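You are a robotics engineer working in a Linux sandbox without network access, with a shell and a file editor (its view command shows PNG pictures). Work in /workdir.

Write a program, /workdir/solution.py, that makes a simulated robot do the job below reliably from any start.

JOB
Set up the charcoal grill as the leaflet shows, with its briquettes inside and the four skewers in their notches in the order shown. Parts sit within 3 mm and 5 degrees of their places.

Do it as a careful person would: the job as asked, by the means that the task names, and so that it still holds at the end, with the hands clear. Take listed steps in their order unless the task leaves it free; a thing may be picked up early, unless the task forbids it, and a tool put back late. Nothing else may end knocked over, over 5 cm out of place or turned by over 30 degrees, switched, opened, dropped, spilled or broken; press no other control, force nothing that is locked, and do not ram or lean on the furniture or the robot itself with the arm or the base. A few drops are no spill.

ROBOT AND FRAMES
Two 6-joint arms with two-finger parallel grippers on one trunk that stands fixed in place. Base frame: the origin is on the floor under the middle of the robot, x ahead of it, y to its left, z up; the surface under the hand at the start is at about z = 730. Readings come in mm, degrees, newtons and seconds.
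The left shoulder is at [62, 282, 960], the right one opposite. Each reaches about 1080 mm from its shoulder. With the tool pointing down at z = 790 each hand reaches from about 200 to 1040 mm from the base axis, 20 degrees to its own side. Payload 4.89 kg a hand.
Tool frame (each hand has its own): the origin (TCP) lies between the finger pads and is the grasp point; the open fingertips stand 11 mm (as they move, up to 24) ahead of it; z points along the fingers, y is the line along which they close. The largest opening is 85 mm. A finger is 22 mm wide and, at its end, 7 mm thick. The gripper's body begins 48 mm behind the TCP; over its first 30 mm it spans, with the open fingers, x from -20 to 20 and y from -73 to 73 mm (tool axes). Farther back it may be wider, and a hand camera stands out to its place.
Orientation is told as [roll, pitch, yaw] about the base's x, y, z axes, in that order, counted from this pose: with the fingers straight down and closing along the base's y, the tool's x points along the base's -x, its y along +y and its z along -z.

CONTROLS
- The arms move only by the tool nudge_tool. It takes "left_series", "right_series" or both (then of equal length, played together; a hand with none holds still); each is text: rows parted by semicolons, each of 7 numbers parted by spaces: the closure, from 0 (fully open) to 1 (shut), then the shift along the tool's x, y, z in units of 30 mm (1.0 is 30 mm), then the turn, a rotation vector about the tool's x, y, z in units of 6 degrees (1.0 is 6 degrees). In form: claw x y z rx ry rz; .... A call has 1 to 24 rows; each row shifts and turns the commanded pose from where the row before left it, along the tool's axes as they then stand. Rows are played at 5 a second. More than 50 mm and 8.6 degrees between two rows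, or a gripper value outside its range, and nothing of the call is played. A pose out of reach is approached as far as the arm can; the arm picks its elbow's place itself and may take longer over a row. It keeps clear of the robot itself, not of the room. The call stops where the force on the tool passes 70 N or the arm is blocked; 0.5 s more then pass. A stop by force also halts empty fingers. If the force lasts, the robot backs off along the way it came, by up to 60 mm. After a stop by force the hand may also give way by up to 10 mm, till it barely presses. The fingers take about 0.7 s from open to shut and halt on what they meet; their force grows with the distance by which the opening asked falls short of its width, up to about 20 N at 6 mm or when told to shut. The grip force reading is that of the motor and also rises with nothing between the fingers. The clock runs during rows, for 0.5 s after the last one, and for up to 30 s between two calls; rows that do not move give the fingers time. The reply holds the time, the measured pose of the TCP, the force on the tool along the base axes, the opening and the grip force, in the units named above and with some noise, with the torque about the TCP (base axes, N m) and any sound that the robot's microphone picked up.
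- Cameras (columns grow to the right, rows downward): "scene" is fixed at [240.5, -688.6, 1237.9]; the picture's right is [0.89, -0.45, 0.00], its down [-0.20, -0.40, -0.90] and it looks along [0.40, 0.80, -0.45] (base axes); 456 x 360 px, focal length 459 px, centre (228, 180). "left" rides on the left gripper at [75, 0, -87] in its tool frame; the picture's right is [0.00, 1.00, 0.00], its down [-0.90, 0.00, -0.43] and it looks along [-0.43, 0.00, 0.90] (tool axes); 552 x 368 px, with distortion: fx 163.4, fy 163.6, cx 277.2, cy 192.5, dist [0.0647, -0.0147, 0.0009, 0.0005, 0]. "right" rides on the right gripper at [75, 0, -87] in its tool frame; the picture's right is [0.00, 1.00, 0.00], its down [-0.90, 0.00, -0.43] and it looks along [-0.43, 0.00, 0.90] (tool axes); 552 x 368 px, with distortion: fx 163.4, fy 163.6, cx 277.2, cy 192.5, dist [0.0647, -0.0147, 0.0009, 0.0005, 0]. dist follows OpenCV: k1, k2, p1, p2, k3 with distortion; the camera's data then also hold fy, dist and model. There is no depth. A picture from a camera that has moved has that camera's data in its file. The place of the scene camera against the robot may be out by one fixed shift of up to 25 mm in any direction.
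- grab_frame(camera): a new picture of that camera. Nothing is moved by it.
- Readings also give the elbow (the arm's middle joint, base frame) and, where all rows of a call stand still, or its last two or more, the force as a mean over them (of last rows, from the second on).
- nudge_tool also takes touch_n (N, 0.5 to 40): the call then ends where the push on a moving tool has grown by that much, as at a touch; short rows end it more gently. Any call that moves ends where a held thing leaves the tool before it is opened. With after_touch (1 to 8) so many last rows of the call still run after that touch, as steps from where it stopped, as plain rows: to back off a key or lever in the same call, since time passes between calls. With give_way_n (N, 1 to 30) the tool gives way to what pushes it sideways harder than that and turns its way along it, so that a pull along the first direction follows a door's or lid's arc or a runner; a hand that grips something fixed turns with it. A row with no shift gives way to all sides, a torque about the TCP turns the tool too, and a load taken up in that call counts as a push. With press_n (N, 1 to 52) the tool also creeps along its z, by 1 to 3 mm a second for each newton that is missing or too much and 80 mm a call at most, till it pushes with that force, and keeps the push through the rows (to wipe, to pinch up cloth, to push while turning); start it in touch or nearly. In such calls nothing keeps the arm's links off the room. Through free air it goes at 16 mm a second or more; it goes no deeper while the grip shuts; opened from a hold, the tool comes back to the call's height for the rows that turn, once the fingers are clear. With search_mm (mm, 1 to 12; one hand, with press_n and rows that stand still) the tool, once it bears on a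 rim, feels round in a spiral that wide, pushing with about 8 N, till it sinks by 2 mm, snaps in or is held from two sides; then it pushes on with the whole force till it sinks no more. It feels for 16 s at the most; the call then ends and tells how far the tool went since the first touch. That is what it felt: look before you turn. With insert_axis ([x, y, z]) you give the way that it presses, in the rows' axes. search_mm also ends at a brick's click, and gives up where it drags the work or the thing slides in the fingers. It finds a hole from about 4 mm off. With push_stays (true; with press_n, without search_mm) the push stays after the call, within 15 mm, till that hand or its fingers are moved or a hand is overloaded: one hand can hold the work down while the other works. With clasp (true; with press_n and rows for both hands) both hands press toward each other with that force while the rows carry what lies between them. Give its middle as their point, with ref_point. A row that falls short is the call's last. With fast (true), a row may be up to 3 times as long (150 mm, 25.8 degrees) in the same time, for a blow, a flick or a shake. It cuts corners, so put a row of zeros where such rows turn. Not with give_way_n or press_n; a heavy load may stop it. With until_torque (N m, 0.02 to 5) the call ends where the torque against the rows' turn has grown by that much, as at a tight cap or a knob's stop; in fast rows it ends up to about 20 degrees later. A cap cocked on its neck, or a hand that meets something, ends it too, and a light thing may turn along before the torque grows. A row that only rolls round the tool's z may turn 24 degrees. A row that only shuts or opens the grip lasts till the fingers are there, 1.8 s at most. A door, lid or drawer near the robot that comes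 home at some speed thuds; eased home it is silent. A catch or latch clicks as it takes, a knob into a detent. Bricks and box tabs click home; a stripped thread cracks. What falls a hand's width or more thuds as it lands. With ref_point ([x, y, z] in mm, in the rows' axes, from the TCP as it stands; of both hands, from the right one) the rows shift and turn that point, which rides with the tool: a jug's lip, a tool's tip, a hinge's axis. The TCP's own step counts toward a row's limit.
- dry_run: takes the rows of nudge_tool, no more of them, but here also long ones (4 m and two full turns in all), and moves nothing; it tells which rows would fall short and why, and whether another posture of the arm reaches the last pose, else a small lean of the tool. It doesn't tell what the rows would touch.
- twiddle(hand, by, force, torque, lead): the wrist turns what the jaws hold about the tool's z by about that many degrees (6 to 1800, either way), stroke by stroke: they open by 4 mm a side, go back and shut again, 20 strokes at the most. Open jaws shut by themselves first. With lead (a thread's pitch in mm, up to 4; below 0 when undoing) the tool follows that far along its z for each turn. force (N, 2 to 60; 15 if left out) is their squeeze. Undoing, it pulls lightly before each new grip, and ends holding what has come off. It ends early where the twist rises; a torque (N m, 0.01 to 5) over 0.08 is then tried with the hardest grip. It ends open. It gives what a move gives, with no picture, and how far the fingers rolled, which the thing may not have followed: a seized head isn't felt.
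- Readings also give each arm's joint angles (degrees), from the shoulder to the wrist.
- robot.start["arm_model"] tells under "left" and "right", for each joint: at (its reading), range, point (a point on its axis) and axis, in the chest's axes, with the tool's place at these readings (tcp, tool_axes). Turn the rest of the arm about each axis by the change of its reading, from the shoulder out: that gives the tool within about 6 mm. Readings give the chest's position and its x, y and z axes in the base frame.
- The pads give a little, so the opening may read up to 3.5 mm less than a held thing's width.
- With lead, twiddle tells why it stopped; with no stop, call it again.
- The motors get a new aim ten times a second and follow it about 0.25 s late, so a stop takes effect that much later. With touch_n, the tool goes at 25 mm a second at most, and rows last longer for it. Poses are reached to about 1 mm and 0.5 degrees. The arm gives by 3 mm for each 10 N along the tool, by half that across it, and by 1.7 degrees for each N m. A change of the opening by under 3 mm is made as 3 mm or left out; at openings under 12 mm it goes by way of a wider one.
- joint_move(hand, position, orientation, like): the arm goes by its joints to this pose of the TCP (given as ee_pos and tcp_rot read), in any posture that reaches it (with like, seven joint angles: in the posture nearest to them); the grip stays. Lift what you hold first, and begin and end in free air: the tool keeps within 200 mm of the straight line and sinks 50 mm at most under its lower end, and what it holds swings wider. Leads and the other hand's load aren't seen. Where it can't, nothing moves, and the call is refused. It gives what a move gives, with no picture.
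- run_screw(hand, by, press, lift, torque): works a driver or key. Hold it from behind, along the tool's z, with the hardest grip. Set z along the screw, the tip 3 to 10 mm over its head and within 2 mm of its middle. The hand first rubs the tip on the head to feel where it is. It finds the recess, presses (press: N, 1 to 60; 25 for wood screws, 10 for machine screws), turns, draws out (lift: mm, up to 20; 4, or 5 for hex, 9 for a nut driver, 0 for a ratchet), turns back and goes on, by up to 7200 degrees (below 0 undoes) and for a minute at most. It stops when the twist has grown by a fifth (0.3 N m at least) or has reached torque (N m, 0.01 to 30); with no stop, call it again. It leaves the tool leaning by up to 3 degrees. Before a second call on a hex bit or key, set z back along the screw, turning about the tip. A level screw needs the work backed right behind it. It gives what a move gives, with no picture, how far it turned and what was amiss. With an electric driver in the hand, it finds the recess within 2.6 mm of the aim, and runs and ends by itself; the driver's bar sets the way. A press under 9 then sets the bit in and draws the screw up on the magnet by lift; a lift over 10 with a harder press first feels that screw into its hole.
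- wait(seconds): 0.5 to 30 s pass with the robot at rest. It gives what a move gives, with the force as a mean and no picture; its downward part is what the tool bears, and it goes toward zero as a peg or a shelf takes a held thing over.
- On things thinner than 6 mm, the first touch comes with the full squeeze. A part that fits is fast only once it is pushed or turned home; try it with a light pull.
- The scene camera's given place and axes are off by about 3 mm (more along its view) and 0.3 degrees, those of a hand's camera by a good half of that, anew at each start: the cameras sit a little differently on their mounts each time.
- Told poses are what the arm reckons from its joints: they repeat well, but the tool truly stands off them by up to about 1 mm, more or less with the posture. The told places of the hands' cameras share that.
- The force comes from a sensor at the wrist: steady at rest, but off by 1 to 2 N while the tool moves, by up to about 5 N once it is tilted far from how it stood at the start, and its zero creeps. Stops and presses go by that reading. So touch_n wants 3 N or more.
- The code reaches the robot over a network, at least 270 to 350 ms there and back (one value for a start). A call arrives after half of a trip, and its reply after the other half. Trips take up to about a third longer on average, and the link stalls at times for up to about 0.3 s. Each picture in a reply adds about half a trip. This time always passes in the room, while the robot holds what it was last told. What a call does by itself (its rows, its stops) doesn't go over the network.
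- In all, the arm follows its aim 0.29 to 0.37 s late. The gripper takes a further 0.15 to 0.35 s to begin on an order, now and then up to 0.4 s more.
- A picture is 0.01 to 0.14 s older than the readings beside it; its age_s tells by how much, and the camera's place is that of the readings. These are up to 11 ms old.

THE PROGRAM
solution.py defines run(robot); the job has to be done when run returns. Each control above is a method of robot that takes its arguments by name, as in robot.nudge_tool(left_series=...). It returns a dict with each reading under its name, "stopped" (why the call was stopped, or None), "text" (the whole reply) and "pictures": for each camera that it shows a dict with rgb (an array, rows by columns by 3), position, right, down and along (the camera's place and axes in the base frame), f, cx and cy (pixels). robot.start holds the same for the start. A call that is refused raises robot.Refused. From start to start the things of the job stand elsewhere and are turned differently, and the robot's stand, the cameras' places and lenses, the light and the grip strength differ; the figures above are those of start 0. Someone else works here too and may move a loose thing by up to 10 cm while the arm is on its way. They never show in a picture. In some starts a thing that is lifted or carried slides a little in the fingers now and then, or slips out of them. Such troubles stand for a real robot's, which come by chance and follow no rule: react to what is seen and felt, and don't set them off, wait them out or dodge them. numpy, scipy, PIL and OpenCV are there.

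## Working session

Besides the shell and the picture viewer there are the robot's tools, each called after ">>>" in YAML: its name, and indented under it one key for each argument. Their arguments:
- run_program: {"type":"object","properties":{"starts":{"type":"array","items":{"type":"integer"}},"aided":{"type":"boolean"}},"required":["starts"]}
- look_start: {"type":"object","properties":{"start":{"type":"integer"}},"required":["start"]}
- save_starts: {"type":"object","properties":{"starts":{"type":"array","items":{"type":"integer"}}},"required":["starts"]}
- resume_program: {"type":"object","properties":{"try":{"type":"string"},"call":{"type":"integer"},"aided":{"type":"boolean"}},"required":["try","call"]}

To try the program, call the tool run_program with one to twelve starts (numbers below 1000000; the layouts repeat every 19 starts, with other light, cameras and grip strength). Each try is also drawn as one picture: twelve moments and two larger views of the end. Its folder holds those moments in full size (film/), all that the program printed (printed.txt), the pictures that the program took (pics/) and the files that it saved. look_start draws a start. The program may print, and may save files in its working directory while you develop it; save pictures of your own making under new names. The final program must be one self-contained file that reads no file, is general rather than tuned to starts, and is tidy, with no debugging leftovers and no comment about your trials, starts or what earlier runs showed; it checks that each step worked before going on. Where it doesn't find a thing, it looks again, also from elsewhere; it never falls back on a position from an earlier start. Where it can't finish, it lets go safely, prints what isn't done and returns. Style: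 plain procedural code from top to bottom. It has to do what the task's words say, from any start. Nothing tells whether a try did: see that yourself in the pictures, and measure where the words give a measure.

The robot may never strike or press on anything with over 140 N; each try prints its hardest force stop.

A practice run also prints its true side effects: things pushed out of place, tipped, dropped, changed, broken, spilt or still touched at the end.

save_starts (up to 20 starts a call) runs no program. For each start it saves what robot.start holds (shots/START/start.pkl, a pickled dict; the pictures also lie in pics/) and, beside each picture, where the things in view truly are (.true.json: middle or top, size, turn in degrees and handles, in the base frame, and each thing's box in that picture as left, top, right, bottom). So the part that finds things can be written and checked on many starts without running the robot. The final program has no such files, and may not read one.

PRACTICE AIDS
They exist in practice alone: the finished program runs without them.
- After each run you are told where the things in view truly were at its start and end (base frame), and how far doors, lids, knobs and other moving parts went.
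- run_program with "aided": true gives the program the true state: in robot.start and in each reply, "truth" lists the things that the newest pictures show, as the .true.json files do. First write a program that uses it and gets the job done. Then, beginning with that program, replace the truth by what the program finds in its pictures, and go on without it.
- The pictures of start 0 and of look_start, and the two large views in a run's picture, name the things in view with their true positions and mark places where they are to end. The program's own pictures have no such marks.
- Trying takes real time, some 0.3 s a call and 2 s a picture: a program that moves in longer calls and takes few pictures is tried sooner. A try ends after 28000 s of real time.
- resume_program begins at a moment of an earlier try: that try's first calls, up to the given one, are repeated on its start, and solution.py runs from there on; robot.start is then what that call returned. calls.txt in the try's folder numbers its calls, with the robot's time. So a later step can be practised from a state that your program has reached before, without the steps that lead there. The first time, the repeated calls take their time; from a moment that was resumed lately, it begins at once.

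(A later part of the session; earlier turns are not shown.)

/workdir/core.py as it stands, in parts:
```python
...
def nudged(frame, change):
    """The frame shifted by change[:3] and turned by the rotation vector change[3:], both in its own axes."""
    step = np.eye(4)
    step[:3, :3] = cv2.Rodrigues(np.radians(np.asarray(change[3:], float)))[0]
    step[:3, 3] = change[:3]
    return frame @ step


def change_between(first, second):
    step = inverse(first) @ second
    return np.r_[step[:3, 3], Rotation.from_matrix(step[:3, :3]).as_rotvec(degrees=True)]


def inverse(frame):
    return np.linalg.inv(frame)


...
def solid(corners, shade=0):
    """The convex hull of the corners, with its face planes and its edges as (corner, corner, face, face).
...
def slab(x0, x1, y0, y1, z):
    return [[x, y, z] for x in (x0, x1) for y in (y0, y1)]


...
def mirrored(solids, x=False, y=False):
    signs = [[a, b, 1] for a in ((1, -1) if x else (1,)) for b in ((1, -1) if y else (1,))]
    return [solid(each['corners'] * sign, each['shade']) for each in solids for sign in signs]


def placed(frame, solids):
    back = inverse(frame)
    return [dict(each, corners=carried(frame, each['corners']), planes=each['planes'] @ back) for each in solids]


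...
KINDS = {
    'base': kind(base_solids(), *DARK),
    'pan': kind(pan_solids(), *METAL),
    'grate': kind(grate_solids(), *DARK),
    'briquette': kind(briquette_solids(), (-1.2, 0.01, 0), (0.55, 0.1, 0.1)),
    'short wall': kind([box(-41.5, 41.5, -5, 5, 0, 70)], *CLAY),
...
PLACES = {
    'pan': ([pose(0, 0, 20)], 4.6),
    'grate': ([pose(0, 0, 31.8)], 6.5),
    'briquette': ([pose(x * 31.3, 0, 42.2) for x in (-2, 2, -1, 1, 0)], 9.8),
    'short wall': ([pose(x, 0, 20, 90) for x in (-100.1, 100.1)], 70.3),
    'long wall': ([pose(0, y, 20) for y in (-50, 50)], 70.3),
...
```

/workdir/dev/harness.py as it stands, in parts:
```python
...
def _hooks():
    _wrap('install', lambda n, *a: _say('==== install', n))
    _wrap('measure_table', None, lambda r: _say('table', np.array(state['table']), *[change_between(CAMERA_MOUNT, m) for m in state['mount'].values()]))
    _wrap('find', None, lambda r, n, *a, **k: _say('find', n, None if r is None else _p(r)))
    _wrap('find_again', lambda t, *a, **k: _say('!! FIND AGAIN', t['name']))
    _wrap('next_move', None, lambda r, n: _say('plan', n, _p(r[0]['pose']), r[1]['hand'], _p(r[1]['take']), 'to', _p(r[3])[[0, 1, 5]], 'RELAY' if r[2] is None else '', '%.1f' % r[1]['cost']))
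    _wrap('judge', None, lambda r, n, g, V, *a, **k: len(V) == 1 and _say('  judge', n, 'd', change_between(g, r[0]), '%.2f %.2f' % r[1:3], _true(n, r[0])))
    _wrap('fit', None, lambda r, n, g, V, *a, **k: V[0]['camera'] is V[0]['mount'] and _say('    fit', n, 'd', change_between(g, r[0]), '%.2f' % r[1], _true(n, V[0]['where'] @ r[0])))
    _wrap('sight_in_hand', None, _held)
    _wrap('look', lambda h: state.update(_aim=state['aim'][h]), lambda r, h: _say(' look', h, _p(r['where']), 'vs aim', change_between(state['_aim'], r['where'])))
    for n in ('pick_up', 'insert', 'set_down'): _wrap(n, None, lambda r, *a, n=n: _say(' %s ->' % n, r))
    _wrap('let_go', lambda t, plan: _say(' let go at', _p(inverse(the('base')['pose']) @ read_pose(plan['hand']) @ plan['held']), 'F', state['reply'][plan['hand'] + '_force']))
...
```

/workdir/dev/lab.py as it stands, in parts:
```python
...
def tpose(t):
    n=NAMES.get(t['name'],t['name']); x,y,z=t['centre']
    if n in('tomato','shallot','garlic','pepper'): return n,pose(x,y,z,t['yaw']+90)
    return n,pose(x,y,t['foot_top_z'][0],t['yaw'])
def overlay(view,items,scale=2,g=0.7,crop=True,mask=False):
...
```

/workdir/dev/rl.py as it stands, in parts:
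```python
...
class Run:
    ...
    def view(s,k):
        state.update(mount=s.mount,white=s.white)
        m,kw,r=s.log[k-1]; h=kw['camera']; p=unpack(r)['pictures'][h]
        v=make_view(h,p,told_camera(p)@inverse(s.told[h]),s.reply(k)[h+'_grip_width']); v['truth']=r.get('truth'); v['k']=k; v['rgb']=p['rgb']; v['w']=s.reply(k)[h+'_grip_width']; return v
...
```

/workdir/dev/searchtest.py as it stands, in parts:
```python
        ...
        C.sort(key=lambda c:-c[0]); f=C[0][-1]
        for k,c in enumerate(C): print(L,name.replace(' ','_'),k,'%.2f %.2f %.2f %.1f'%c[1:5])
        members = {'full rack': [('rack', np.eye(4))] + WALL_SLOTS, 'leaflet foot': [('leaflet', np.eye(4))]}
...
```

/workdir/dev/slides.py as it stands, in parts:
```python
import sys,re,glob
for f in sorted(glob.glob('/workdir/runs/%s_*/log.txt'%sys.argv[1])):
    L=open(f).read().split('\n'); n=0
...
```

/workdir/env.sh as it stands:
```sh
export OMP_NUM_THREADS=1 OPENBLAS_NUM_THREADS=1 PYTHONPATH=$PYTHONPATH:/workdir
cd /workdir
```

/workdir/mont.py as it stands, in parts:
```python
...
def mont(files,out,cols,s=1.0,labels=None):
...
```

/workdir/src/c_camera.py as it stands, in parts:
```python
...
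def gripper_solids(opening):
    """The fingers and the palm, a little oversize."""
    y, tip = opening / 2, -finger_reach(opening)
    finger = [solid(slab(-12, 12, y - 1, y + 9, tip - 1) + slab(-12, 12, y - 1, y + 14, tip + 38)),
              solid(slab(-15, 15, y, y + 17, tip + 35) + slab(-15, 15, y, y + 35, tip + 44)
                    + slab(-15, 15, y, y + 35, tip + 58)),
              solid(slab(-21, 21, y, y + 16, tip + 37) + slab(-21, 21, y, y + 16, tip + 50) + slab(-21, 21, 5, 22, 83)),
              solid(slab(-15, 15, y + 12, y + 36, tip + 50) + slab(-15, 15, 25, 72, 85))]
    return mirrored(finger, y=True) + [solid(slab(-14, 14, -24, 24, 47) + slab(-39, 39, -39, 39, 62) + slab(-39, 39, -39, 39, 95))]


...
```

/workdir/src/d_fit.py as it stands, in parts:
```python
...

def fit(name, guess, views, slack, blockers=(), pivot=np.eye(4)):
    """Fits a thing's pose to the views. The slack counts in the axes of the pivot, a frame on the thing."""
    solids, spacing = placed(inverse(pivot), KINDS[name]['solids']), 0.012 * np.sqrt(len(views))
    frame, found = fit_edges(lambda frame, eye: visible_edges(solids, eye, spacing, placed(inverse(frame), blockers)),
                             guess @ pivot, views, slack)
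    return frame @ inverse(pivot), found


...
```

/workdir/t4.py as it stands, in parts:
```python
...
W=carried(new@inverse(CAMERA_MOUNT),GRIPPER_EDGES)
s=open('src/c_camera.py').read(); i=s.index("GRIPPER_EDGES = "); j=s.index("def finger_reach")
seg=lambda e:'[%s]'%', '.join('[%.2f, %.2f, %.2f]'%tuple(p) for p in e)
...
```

View /workdir/tmp/a.png

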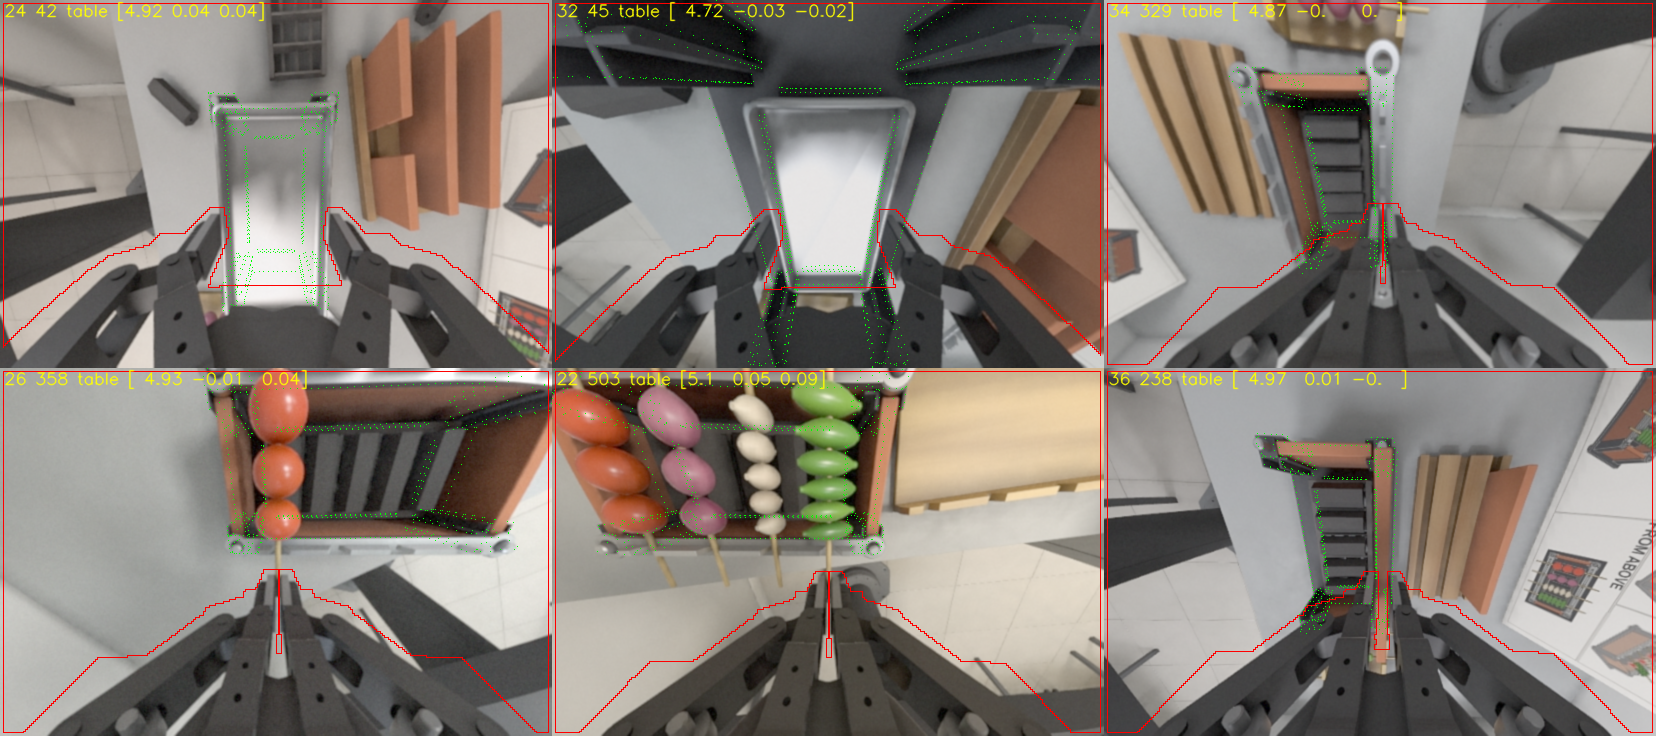

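```bash
cd /workdir && . ./env.sh && python - <<'EOF'
from dev.sub import sub
sub('src/c_camera.py',
('''    finger = [solid(slab(-12, 12, y - 1, y + 9, tip - 1) + slab(-12, 12, y - 1, y + 14, tip + 38)),
              solid(slab(-15, 15, y, y + 17, tip + 35) + slab(-15, 15, y, y + 35, tip + 44)
                    + slab(-15, 15, y, y + 35, tip + 58)),
              solid(slab(-21, 21, y, y + 16, tip + 37) + slab(-21, 21, y, y + 16, tip + 50) + slab(-21, 21, 5, 22, 83)),
              solid(slab(-15, 15, y + 12, y + 36, tip + 50) + slab(-15, 15, 25, 72, 85))]
    return mirrored(finger, y=True) + [solid(slab(-14, 14, -24, 24, 47) + slab(-39, 39, -39, 39, 62) + slab(-39, 39, -39, 39, 95))]
''','''    finger = [solid(slab(-11.5, 11.5, y - 0.3, y + 8, tip - 0.5) + slab(-11.5, 11.5, y - 0.3, y + 13, tip + 38)),
              solid(slab(-14, 14, y + 1, y + 15, tip + 36) + slab(-14, 14, y + 1, y + 31, tip + 47)
                    + slab(-14, 14, y + 1, y + 32, tip + 58)),
              solid(slab(-19.5, 19.5, y + 1.5, y + 15, tip + 38.5) + slab(-19.5, 19.5, y + 1.5, y + 15, tip + 50)
                    + slab(-19.5, 19.5, 6, 21, 83)),
              solid(slab(-14, 14, y + 14, y + 32, tip + 52) + slab(-14, 14, 27, 62 + y / 5, 85))]
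    palm = solid(slab(-11.5, 11.5, -18, 18, 48.7) + slab(-37, 37, -30, 30, 66) + slab(-38, 38, -38, 38, 95))
    return mirrored(finger, y=True) + [palm]
'''))
EOF
cat > t.py <<'EOF'
from dev.rl import *
I=[];Lb=[]
for s,k in [(24,2),(24,42),(34,329),(22,110),(20,104),(34,237)]:
    R=Run('008_start%d'%s); v=R.view(k); I.append(overlay(v,[],scale=1,g=0.5,crop=False,mask=True)[170:]); Lb.append('%d %d'%(s,k))
mont(I,'tmp/a.png',2,1.0,Lb)
EOF
python t.py
```

```text
(no output)
```

View /workdir/tmp/a.png

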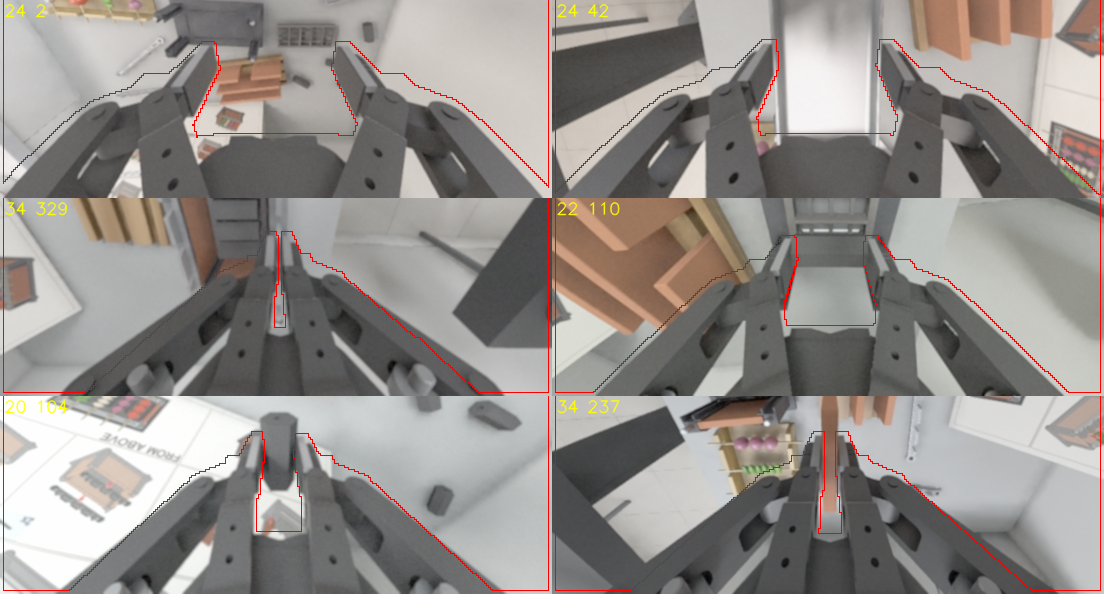

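```bash
cd /workdir && . ./env.sh && python - <<'EOF'
from dev.sub import sub
sub('src/c_camera.py',("27, 62 + y / 5, 85","27, 70, 85"))
sub('src/d_fit.py',
('''def fit(name, guess, views, slack, blockers=(), pivot=np.eye(4)):
    """Fits a thing's pose to the views. The slack counts in the axes of the pivot, a frame on the thing."""
    solids, spacing = placed(inverse(pivot), KINDS[name]['solids']), 0.012 * np.sqrt(len(views))''',
'''def fit(name, guess, views, slack, blockers=(), pivot=np.eye(4), fittings=()):
    """Fits a thing, with any further solids on it, to the views. The slack counts in the axes of the pivot, a frame on the thing."""
    solids, spacing = placed(inverse(pivot), [*KINDS[name]['solids'], *fittings]), 0.012 * np.sqrt(len(views))'''))
EOF
cat > dev/basetest.py <<'EOF'
from dev.rl import *
import re
rng=np.random.default_rng(0)
for s in sys.argv[1:]:
    R=Run(s); step=''
    for l in open(R.dir+'/log.txt'):
        if '====' in l: step=l.split('install ')[1].strip().replace(' ','_')
        if 'judge base' not in l: continue
        k=int(l[1:].split()[0]); v=R.view(k); T=[tpose(t) for t in v['truth']]; b=[p for n,p in T if n=='base']
        if not b: continue
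        b=b[0]; fittings=[]; block=[]
        for n,p in T:
            if n=='base' or n not in KINDS: continue
            rel=inverse(b)@p; pl=[q for q in PLACES[n][0] if np.linalg.norm((q-rel)[:3,3])<4]
            if pl and ('wall' in n or n=='rail'): fittings+=placed(pl[0],KINDS[n]['solids'])
            elif np.linalg.norm(rel[:2,3])<260: block+=placed(p,KINDS[n]['solids'])
        f,e=fit('base',nudged(b,rng.uniform(-1,1,6)*[1.5,1.5,0,0,0,.5]),[v],(3,3,.7,.3,.3,1.5),block,fittings=fittings)
        a=rng.uniform(0,6.3); r=rng.uniform(12,60); _,e2=fit('base',nudged(b,[r*np.cos(a),r*np.sin(a),0,0,0,0]),[v],(3,3,.7,.3,.3,1.5),block,fittings=fittings)
        print(s,k,step,'open' if v['w']>85 else '%d'%v['where'][2,3],'%.2f %.2f'%(e,e2),*np.round(change_between(b,f),2),flush=True)
EOF
(python dev/basetest.py 008_start22 008_start24 008_start32 008_start34 > tmp/b1.txt & python dev/basetest.py 008_start26 008_start36 > tmp/b2.txt; wait); cat > t.py <<'EOF'
import numpy as np,collections
np.set_printoptions(precision=2,suppress=True,linewidth=150)
R=collections.defaultdict(list)
for f in ('tmp/b1.txt','tmp/b2.txt'):
    for l in open(f): p=l.split(); R[p[2]].append([float(x) for x in p[4:]])
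for n,a in R.items():
    a=np.array(a); print('%-11s %3d true'%(n,len(a)),np.percentile(a[:,0],[0,10,50]),'false',np.percentile(a[:,1],[50,90,100]),'rms',np.sqrt((a[:,[2,3,4,7]]**2).mean(0)),'max',np.abs(a[:,[2,3,4,7]]).max(0))
EOF
python t.py
```

```text
pan          17 true [0.46 0.56 0.69] false [0.3  0.33 0.37] rms [1.33 1.11 0.76 0.54] max [2.36 2.47 1.3  1.58]
grate        12 true [0.72 0.72 0.75] false [0.24 0.27 0.36] rms [1.39 0.98 0.67 0.42] max [2.52 1.64 1.11 0.51]
briquette    68 true [0.64 0.72 0.79] false [0.24 0.37 0.53] rms [1.01 1.3  1.35 0.43] max [2.42 2.25 2.35 0.55]
short_wall   28 true [0.71 0.73 0.75] false [0.32 0.42 0.56] rms [0.42 0.72 0.84 0.43] max [1.06 1.81 1.15 0.59]
long_wall    28 true [0.66 0.72 0.78] false [0.28 0.38 0.45] rms [1.12 1.11 0.7  0.38] max [2.39 1.84 1.32 0.65]
rail         22 true [0.69 0.7  0.76] false [0.25 0.38 0.42] rms [0.47 0.75 0.54 0.42] max [0.93 2.1  0.99 0.63]
tomato        8 true [0.68 0.68 0.72] false [0.18 0.3  0.31] rms [0.57 0.73 0.47 0.37] max [0.98 1.34 0.66 0.44]
shallot       6 true [0.65 0.67 0.7 ] false [0.28 0.41 0.42] rms [0.46 0.48 0.51 0.34] max [0.74 0.8  0.8  0.37]
garlic        4 true [0.61 0.62 0.66] false [0.29 0.34 0.35] rms [0.31 0.99 0.53 0.36] max [0.36 1.23 0.76 0.41]
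pepper        2 true [0.63 0.63 0.63] false [0.3  0.32 0.33] rms [0.03 0.09 0.95 0.36] max [0.03 0.09 1.02 0.38]
```

```bash
cd /workdir && . ./env.sh && cat > dev/heldtest.py <<'EOF'
from dev.rl import *
for s in sys.argv[1:]:
    R=Run(s); last=None
    for h in R.d['held']:
        v=R.view(h['k']); own=[dict(v,camera=v['mount'])]; n=h['name']; first=last is None or h['taken'] is not last; last=h['taken']
        near,e1=fit(n,h['taken'],own,(1.0,.3,.5,.2,.4,.2),pivot=h['pinch'])
        out=[]
        for dz in (0,5,10,18): out.append(fit(n,nudged(h['taken'],[0,0,-dz,0,0,0]),own,(4,.3,4,.3,3,.3),pivot=h['pinch']))
        far,e2=max(out,key=lambda o:o[1])
        # simulated slide: pretend the thing was taken 6 mm higher
        _,e3=fit(n,nudged(h['taken'],[0,0,6,0,0,0]),own,(1.0,.3,.5,.2,.4,.2),pivot=h['pinch'])
        print(s,h['k'],n.replace(' ','_')+('S' if n=='briquette' and v['w']<40 else ''),int(first),'%.2f %.2f %.2f'%(e1,e2,e3),*np.round(change_between(h['taken'],far)[[0,2,4]],1),flush=True)
EOF
(python dev/heldtest.py 008_start22 008_start24 008_start32 008_start34 008_start29 > tmp/b1.txt & python dev/heldtest.py 008_start26 008_start36 008_start20 > tmp/b2.txt; wait); cat > t.py <<'EOF'
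import numpy as np,collections
np.set_printoptions(precision=2,suppress=True,linewidth=170)
R=collections.defaultdict(list)
for f in ('tmp/b1.txt','tmp/b2.txt'):
    for l in open(f):
        p=l.split()
        if p[0].endswith('36') and 233<=int(p[1])<=245: print(l.strip()); continue
        R[(p[2] if p[2] not in('tomato','shallot','garlic','pepper') else 'skewer',p[3])].append([float(x) for x in p[4:]])
for n,a in sorted(R.items()):
    a=np.array(a); print('%-11s %s %3d near'%(*n,len(a)),np.percentile(a[:,0],[0,10,50]),'gain',np.percentile(a[:,1]-a[:,0],[50,90,100]),'6mm:',np.percentile(a[:,2],[50,90]),'far d90',np.percentile(np.abs(a[:,3:]),90,axis=0))
EOF
python t.py
```

```text
008_start36 233 long_wall 1 0.61 0.93 0.47 -0.0 -18.9 -1.5
008_start36 235 long_wall 0 0.62 0.99 0.49 0.3 -25.3 -0.3
008_start36 238 long_wall 0 0.71 0.96 0.56 -1.9 -6.5 1.0
008_start36 242 long_wall 0 0.82 0.94 0.45 -2.9 -24.6 2.2
008_start36 245 long_wall 0 0.87 0.97 0.55 -3.0 -24.8 2.0
briquette   0  50 near [0.62 0.74 0.89] gain [0.   0.08 0.33] 6mm: [0.35 0.62] far d90 [2.24 4.39 1.81]
briquette   1  22 near [0.91 0.94 1.  ] gain [0.   0.01 0.03] 6mm: [0.18 0.51] far d90 [1.29 2.17 1.18]
briquetteS  0  80 near [0.39 0.67 0.81] gain [0.02 0.07 0.49] 6mm: [0.27 0.45] far d90 [0.1 1.7 0. ]
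briquetteS  1  23 near [0.44 0.82 0.92] gain [0.02 0.04 0.51] 6mm: [0.23 0.37] far d90 [0.18 0.66 0.  ]
grate       0  12 near [0.73 0.79 0.85] gain [0.   0.02 0.02] 6mm: [0.38 0.44] far d90 [0.87 1.04 0.3 ]
grate       1   6 near [0.79 0.8  0.82] gain [0.01 0.03 0.03] 6mm: [0.34 0.39] far d90 [0.9  0.7  0.35]
long_wall   0  16 near [0.81 0.82 0.93] gain [0.03 0.08 0.1 ] 6mm: [0.74 0.94] far d90 [1.55 4.7  1.6 ]
long_wall   1   8 near [0.89 0.91 0.94] gain [0.03 0.05 0.06] 6mm: [0.68 0.8 ] far d90 [1.32 2.59 1.2 ]
pan         0  17 near [0.46 0.51 0.61] gain [0.   0.04 0.16] 6mm: [0.34 0.42] far d90 [0.88 1.14 0.94]
pan         1   8 near [0.42 0.43 0.51] gain [0.01 0.06 0.06] 6mm: [0.34 0.4 ] far d90 [1.2  7.2  0.78]
rail        0  15 near [0.74 0.75 0.77] gain [0.01 0.04 0.05] 6mm: [0.62 0.68] far d90 [0.7  1.16 0.62]
rail        1   8 near [0.66 0.69 0.75] gain [0.02 0.02 0.02] 6mm: [0.61 0.67] far d90 [0.6  0.69 0.56]
short_wall  0  20 near [0.75 0.77 0.93] gain [0.02 0.19 0.22] 6mm: [0.59 0.74] far d90 [1.39 4.53 0.42]
short_wall  1   9 near [0.85 0.85 0.92] gain [0.05 0.11 0.15] 6mm: [0.56 0.66] far d90 [0.86 2.62 1.14]
skewer      0  15 near [0.44 0.55 0.7 ] gain [0.03 0.06 0.07] 6mm: [0.44 0.5 ] far d90 [0.46 1.54 1.46]
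skewer      1   8 near [0.52 0.58 0.7 ] gain [0.03 0.06 0.08] 6mm: [0.39 0.51] far d90 [0.36 2.17 1.98]
```

```bash
cd /workdir && cat env.sh build.sh && wc -l src/*.py && cat src/a_head.py src/b_parts.py src/c_camera.py
```

```text
export OMP_NUM_THREADS=1 OPENBLAS_NUM_THREADS=1 PYTHONPATH=$PYTHONPATH:/workdir
cd /workdir
#!/bin/sh
cd /workdir; cat src/[a-y]_*.py > core.py
if [ "$1" = final ]; then cp core.py solution.py; else cat core.py dev/harness.py > solution.py; fi
python -c "import ast;ast.parse(open('/workdir/solution.py').read())"; wc -l core.py
  124 src/a_head.py
  101 src/b_parts.py
   76 src/c_camera.py
  134 src/d_fit.py
  117 src/e_search.py
  171 src/f_motion.py
   72 src/g_task.py
  105 src/h_plan.py
  204 src/i_act.py
 1104 total
"""Sets up the charcoal grill as its leaflet shows.

Lengths are in mm and angles in degrees. Poses are 4 x 4 matrices. A hand's frame has its origin at the TCP, z pointing
from the fingertips to the wrist and y along the closing line. A part's frame lies in the middle of its underside.
"""
import cv2
import numpy as np
from scipy.optimize import least_squares
from scipy.spatial import ConvexHull
from scipy.spatial.transform import Rotation

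TABLE = 730.0
TABLE_DEPTH, TABLE_WIDTH = 714.0, 968.0
SIDE = {'left': 1, 'right': -1}
FULL_OPENING = 85.0

state = {}


class Trouble(Exception):
    """Something that keeps the job from being finished."""


# ---------------------------------------------------------------- poses and convex solids

def pose(x=0.0, y=0.0, z=0.0, yaw=0.0, pitch=0.0, roll=0.0):
    result = np.eye(4)
    result[:3, :3] = Rotation.from_euler('xyz', [roll, pitch, yaw], degrees=True).as_matrix()
    result[:3, 3] = x, y, z
    return result


def nudged(frame, change):
    """The frame shifted by change[:3] and turned by the rotation vector change[3:], both in its own axes."""
    step = np.eye(4)
    step[:3, :3] = cv2.Rodrigues(np.radians(np.asarray(change[3:], float)))[0]
    step[:3, 3] = change[:3]
    return frame @ step


def change_between(first, second):
    step = inverse(first) @ second
    return np.r_[step[:3, 3], Rotation.from_matrix(step[:3, :3]).as_rotvec(degrees=True)]


def inverse(frame):
    return np.linalg.inv(frame)


def carried(frame, points):
    return np.asarray(points, float) @ frame[:3, :3].T + frame[:3, 3]


def raised(frame, height):
    return pose(z=height) @ frame


def yaw_of(frame):
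    return np.degrees(np.arctan2(frame[1, 0], frame[0, 0]))


def unit(vectors):
    return vectors / np.maximum(np.linalg.norm(vectors, axis=-1, keepdims=True), 1e-9)


def solid(corners, shade=0):
    """The convex hull of the corners, with its face planes and its edges as (corner, corner, face, face).

    The shade is 1 if it always shows brighter than what lies round it, and -1 if darker.
    """
    corners = np.asarray(corners, float)
    hull = ConvexHull(corners)
    same = (hull.equations[:, :3] @ hull.equations[:, :3].T > 0.99999).argmax(1)
    kept, face = np.unique(same, return_inverse=True)
    edges = [(*np.delete(hull.simplices[i], j), face[i], face[n])
             for i, neighbours in enumerate(hull.neighbors) for j, n in enumerate(neighbours)
             if n > i and face[n] != face[i]]
    return {'corners': corners, 'planes': hull.equations[kept], 'edges': np.array(edges), 'shade': shade}


def slab(x0, x1, y0, y1, z):
    return [[x, y, z] for x in (x0, x1) for y in (y0, y1)]


def ring(x, y, radius, z, sides=12):
    return [[x + radius * np.cos(a), y + radius * np.sin(a), z] for a in np.arange(sides) * 2 * np.pi / sides]


def box(x0, x1, y0, y1, z0, z1):
    return solid(slab(x0, x1, y0, y1, z0) + slab(x0, x1, y0, y1, z1))


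def mirrored(solids, x=False, y=False):
    signs = [[a, b, 1] for a in ((1, -1) if x else (1,)) for b in ((1, -1) if y else (1,))]
    return [solid(each['corners'] * sign, each['shade']) for each in solids for sign in signs]


def placed(frame, solids):
    back = inverse(frame)
    return [dict(each, corners=carried(frame, each['corners']), planes=each['planes'] @ back) for each in solids]


def first_hit(solids, origin, directions):
    """How far each ray, given by a unit vector, goes before it enters one of the solids."""
    nearest = np.full(len(directions), np.inf)
    for each in solids:
        planes, towards = each['planes'], unit(each['corners'] - origin)
        middle = unit(towards.sum(0))
        cone = (towards @ middle).min()
        near = np.flatnonzero(directions @ middle >= (cone if cone > 0 else -1))
        slope = directions[near] @ planes[:, :3].T
        reach = -(planes[:, :3] @ origin + planes[:, 3]) / np.where(slope == 0, 1e-12, slope)
        enter = np.where(slope < 0, reach, -np.inf).max(1)
        leave = np.where(slope >= 0, reach, np.inf).min(1)
        nearest[near] = np.minimum(nearest[near], np.where((enter < leave) & (enter > 0), enter, np.inf))
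    return nearest


def clearance(balls, solids):
    """The least gap between the balls, given as rows of (x, y, z, radius), and the solids."""
    gaps = [((balls[:, :3] @ each['planes'][:, :3].T + each['planes'][:, 3]).max(1) - balls[:, 3]).min()
            for each in solids]
    return min(gaps, default=np.inf)


# ---------------------------------------------------------------- the things on the table

def kind(solids, colour, spread, turns=(0, 180)):
    """A model. Its colour is (brightness, red over green, green over blue), as logarithms against the table's."""
    corners = np.vstack([each['corners'] for each in solids])
    return {'solids': solids, 'corners': corners, 'hull': solid(corners), 'colour': np.array(colour),
            'spread': np.array(spread), 'turns': [pose(yaw=turn) for turn in turns],
            'holes': [each for each in solids if each['shade'] < 0]}


def base_solids():
    def cheek(x0, x1, y0, y1, top):
        return solid(slab(x0, x1, y0, y1, 20) + slab(x0, x1, y0, y1, 87.5) + slab(*top, 90.3))

    post = [box(92.8, 108.66, 42.64, 58.53, 20, 90.3),
            solid(ring(100.1, 50, 4, 90.3) + ring(100.1, 50, 4, 102.1) + ring(100.1, 50, 2.83, 103.2)),
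            cheek(85.2, 92.8, 55.67, 58.53, (85.2, 92.8, 57.15, 58.53)),
            cheek(85.2, 92.8, 41.65, 44.5, (85.2, 92.8, 41.65, 43.03)),
            cheek(105.8, 108.66, 35.2, 42.64, (107.28, 108.66, 35.2, 42.64)),
            cheek(91.64, 94.5, 35.2, 42.64, (91.64, 93.02, 35.2, 42.64))]
    return ([box(-118, 118, -68, 68, 14, 20)] + mirrored(post, x=True, y=True)
            + mirrored([box(-70, 70, 39.3, 41.3, 20, 24.6)], y=True)
            + mirrored([box(81.5, 83.5, -28, 28, 20, 24.6)], x=True)
            + mirrored([solid(ring(100, 51, 10, 0, 8) + ring(100, 51, 10, 14, 8))], x=True, y=True))


def pan_solids():
    rim = [(-1.1, 16.9), (-0.6, 17.9), (0.6, 17.9), (1.1, 16.9), (0, 15.8)]
    return ([solid(slab(-75.5, 75.5, -33.5, 33.5, 1.9) + slab(-75, 75, -33, 33, 0), 1)]
            + mirrored([solid([[x, 37 + y, z] for x in (-75, 75) for y, z in rim], 1)], y=True)
            + mirrored([solid([[79 + x, y, z] for y in (-33, 33) for x, z in rim], 1)], x=True))


def grate_solids():
    return (mirrored([box(-79.3, 79.3, 30.7, 37.1, 6.5, 14.9)], y=True)
            + [box(x - 1.35, x + 1.35, -30.7, 30.7, 6.5, 19.9) for x in np.arange(-2.5, 3) * 31.3]
            + [box(-78, 78, y - 1.75, y + 1.75, 6.5, 10.2) for y in (-18, 0, 18)]
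            + mirrored([box(67.5, 72.5, 28, 33, 0, 6.5)], x=True, y=True))


def briquette_solids():
    return [solid([[x, y, 11.7 + z] for x, z, _ in ring(0, 0, 13.5, 0, 6) for y in (-28, 28)])]


def rail_solids():
    teeth = [(x - 18.9, x + 18.9, x - 14.1, x + 14.1) for x in (-44, 0, 44)]
    teeth += [(69.2, 85.8, 74, 81.1), (-85.8, -69.2, -81.1, -74)]
    return ([box(-93.1, 93.1, -6.9, 6.9, 0, 5.8)]
            + mirrored([solid(ring(100, 0, 9.8, 0, 16) + ring(100, 0, 9.8, 5.8, 16))], x=True)
            + mirrored([solid(ring(100, 0, 5, 5.7) + ring(100, 0, 5, 5.85), -1)], x=True)
            + [solid(slab(a, b, -1.9, 1.9, 5.8) + slab(c, d, -1.9, 1.9, 18)) for a, b, c, d in teeth])


def skewer_solids(pieces, pitch, along, across, high):
    """A stick along x, its point towards +x, with its food. The frame lies on the stick's axis."""
    stick = solid([[x, y, z] for y, z, _ in ring(0, 0, 2, 0, 10) for x in (-85, 78)] + [[85, 0, 0]])
    ball = np.array([[np.sin(a), y, z] for a in np.radians(np.arange(-78, 79, 26))
                     for y, z, _ in ring(0, 0, np.cos(a), 0, 14)])
    return [stick] + [solid(ball * [along, across, high] + [(i - (pieces - 1) / 2) * pitch, 0, 0]) for i in range(pieces)]


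def rack_solids():
    return [box(-110, 110, -58, 58, 0, 8)] + mirrored([box(-110, 110, 6, 34, 8, 17.5), box(-110, 110, 46, 58, 8, 17.5)], y=True)


def tray_solids():
    teeth = [(x - 31, x + 31, x - 21, x + 21) for x in (-62, 0, 62)] + [(93, 111, 103, 111), (-111, -93, -111, -103)]
    side = [box(-111, 111, 56, 64, 6, 25)] + [solid(slab(a, b, 56, 64, 25) + slab(c, d, 56, 64, 37)) for a, b, c, d in teeth]
    return [box(-111, 111, -64, 64, 0, 6)] + mirrored(side, y=True)


DARK, METAL = ((-1.05, 0.01, -0.02), (0.6, 0.1, 0.1)), ((0, 0, -0.02), (9, 0.08, 0.08))
CLAY, PAPER = ((-0.7, 0.52, 0.32), (0.9, 0.1, 0.13)), ((0.35, 0.02, 0.05), (0.3, 0.08, 0.08))
KINDS = {
    'base': kind(base_solids(), *DARK),
    'pan': kind(pan_solids(), *METAL),
    'grate': kind(grate_solids(), *DARK),
    'briquette': kind(briquette_solids(), (-1.2, 0.01, 0), (0.55, 0.1, 0.1)),
    'short wall': kind([box(-41.5, 41.5, -5, 5, 0, 70)], *CLAY),
    'long wall': kind([box(-91.5, 91.5, -5, 5, 0, 70)], *CLAY),
    'rail': kind(rail_solids(), *METAL),
    'tomato': kind(skewer_solids(3, 25.7, 12.9, 14.6, 14.6), (-0.5, 0.95, 0.47), (0.7, 0.28, 0.3), turns=(0,)),
    'shallot': kind(skewer_solids(3, 26, 12.8, 12.6, 12.4), (-0.3, 0.5, -0.18), (0.7, 0.15, 0.18), turns=(0,)),
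    'garlic': kind(skewer_solids(5, 15, 7.7, 7.8, 7.8), (0.2, 0.1, 0.14), (0.55, 0.06, 0.09), turns=(0,)),
    'pepper': kind(skewer_solids(6, 12.4, 6.1, 15.6, 6.6), (-0.5, -0.35, 0.8), (0.7, 0.2, 0.3), turns=(0,)),
    'rack': kind(rack_solids(), (-0.8, 0.28, 0.3), (0.8, 0.1, 0.14)),
    'tray': kind(tray_solids(), (-0.4, 0.2, 0.4), (0.7, 0.07, 0.16)),
    'leaflet foot': kind([solid(slab(0, 20, -210, 210, 1) + slab(20, 21, -210, 210, 35))], *PAPER),
    'leaflet': kind([solid(slab(0, 200, -210, 210, 0) + slab(147, 155, -210, 210, 267))], *PAPER),
}
WALL_SLOTS = [('short wall', pose(-60, -40, 8)), ('short wall', pose(60, -40, 8)),
              ('long wall', pose(0, 0, 8)), ('long wall', pose(0, 40, 8))]
KINDS['full rack'] = kind(rack_solids() + [placed(slot, KINDS[name]['solids'])[0] for name, slot in WALL_SLOTS],
                          (-0.7, 0.42, 0.31), (0.9, 0.18, 0.13))
SKEWERS = ('tomato', 'shallot', 'garlic', 'pepper')
HOLDER = {'short wall': 'rack', 'long wall': 'rack', **{name: 'tray' for name in SKEWERS}}
HEIGHT_IN = {'rack': 8.0, 'tray': 28.0, None: 0.0}
COUNTS = {'leaflet foot': 1, 'base': 1, **{name: 1 for name in SKEWERS}, 'tray': 1, 'full rack': 1,
          'grate': 1, 'briquette': 5, 'pan': 1, 'rail': 2}


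# ---------------------------------------------------------------- the gripper and its camera

CAMERA_MOUNT = pose(-75, 0, 87, pitch=-25.55) @ pose(yaw=90, roll=180)
# Edges of the left half of the fully open gripper, from which a camera's true mount is found.
GRIPPER_EDGES = np.array([
    [[-10.20, -44.49, -3.38], [-10.30, -44.44, 25.66]], [[11.85, -43.10, -3.11], [11.67, -43.02, 25.68]],
    [[-10.35, -48.26, 26.27], [-10.31, -43.94, 25.95]], [[-18.88, -30.11, 48.71], [-18.90, -22.33, 57.79]],
    [[-11.31, -14.26, 49.45], [-11.30, -8.47, 49.47]], [[-11.32, -5.75, 49.99], [-11.32, -0.60, 51.39]],
    [[-12.82, -73.15, 37.64], [-13.10, -69.82, 62.60]]])


def finger_reach(opening):
    """How far the fingertips stand ahead of the TCP."""
    return np.sqrt(57.5 ** 2 - (max(opening, 11.4) / 2 - 5.7) ** 2) - 33


def gripper_solids(opening):
    """The fingers and the palm, a little oversize."""
    y, tip = opening / 2, -finger_reach(opening)
    finger = [solid(slab(-11.5, 11.5, y - 0.3, y + 8, tip - 0.5) + slab(-11.5, 11.5, y - 0.3, y + 13, tip + 38)),
              solid(slab(-14, 14, y + 1, y + 15, tip + 36) + slab(-14, 14, y + 1, y + 31, tip + 47)
                    + slab(-14, 14, y + 1, y + 32, tip + 58)),
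              solid(slab(-19.5, 19.5, y + 1.5, y + 15, tip + 38.5) + slab(-19.5, 19.5, y + 1.5, y + 15, tip + 50)
                    + slab(-19.5, 19.5, 6, 21, 83)),
              solid(slab(-14, 14, y + 14, y + 32, tip + 52) + slab(-14, 14, 27, 70, 85))]
    palm = solid(slab(-11.5, 11.5, -18, 18, 48.7) + slab(-37, 37, -30, 30, 66) + slab(-38, 38, -38, 38, 95))
    return mirrored(finger, y=True) + [palm]


def project(lens, points):
    """Pixels of points given in the camera's frame; points far outside the view land outside the picture."""
    depth = np.maximum(points[..., 2], 1e-3)
    x, y = points[..., 0] / depth, points[..., 1] / depth
    k1, k2, p1, p2, k3 = lens['dist']
    r2 = np.minimum(x * x + y * y, 4.3)
    scale = np.where(r2 < 4.3, 1 + r2 * (k1 + r2 * (k2 + r2 * k3)), 3)
    return np.stack([lens['cx'] + lens['f'] * (x * scale + 2 * p1 * x * y + p2 * (r2 + 2 * x * x)),
                     lens['cy'] + lens['fy'] * (y * scale + p1 * (r2 + 2 * y * y) + 2 * p2 * x * y)], -1)


def pixel_rays(lens, shape):
    """The ray of every second pixel, in the camera's frame."""
    rows, columns = np.mgrid[0:shape[0]:2, 0:shape[1]:2]
    matrix = np.array([[lens['f'], 0, lens['cx']], [0, lens['fy'], lens['cy']], [0, 0, 1]])
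    flat = cv2.undistortPoints(np.stack([columns, rows], -1).reshape(-1, 1, 2).astype(float), matrix, np.array(lens['dist']))
    return unit(np.c_[flat[:, 0], np.ones(len(flat))]).reshape(*rows.shape, 3)


def make_view(hand, picture, where, opening):
    """A picture with all that is needed to compare models with it; where is the hand's pose."""
    mount = state['mount'][hand]
    image = cv2.GaussianBlur(picture['rgb'].astype(np.float32), (0, 0), 0.6)
    lens = {key: picture[key] for key in ('f', 'fy', 'cx', 'cy', 'dist')}
    rays = pixel_rays(lens, image.shape)
    hidden = np.isfinite(first_hit(gripper_solids(opening), mount[:3, 3], rays.reshape(-1, 3) @ mount[:3, :3].T))
    free = cv2.resize(1 - hidden.reshape(rays.shape[:2]).astype(np.float32), image.shape[1::-1])
    free[:3] = free[-3:] = free[:, :3] = free[:, -3:] = 0
    red, green, blue = np.moveaxis(np.log(image + 6), 2, 0)
    tones = np.dstack([(red + green + blue) / 3, red - green, green - blue])
    seen = tones[free > 0.5]
    grey = seen[np.linalg.norm(seen[:, 1:] - state['white'].get(hand, np.median(seen[:, 1:], 0)), axis=1) < 0.1]
    table = np.r_[np.percentile(grey[:, 0], 65), np.median(grey[:, 1:], 0)]
    grain = np.median(np.linalg.norm(image[:200, 1:] - image[:200, :-1], axis=2)) / 1.73
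    return {'hand': hand, 'where': where, 'mount': mount, 'camera': where @ mount, 'lens': lens, 'rays': rays, 'image': image,
            'free': free, 'tones': (tones - table).astype(np.float32), 'table': table, 'grain': grain}


def sample(image, pixels):
    pixels = np.clip(pixels, -9, 9000).astype(np.float32)
    return cv2.remap(image, pixels[..., 0], pixels[..., 1], cv2.INTER_LINEAR)


def likeness(model, tones):
    return np.exp(-0.5 * np.minimum(((tones - model['colour']) / model['spread']) ** 4, 50).sum(-1))
```

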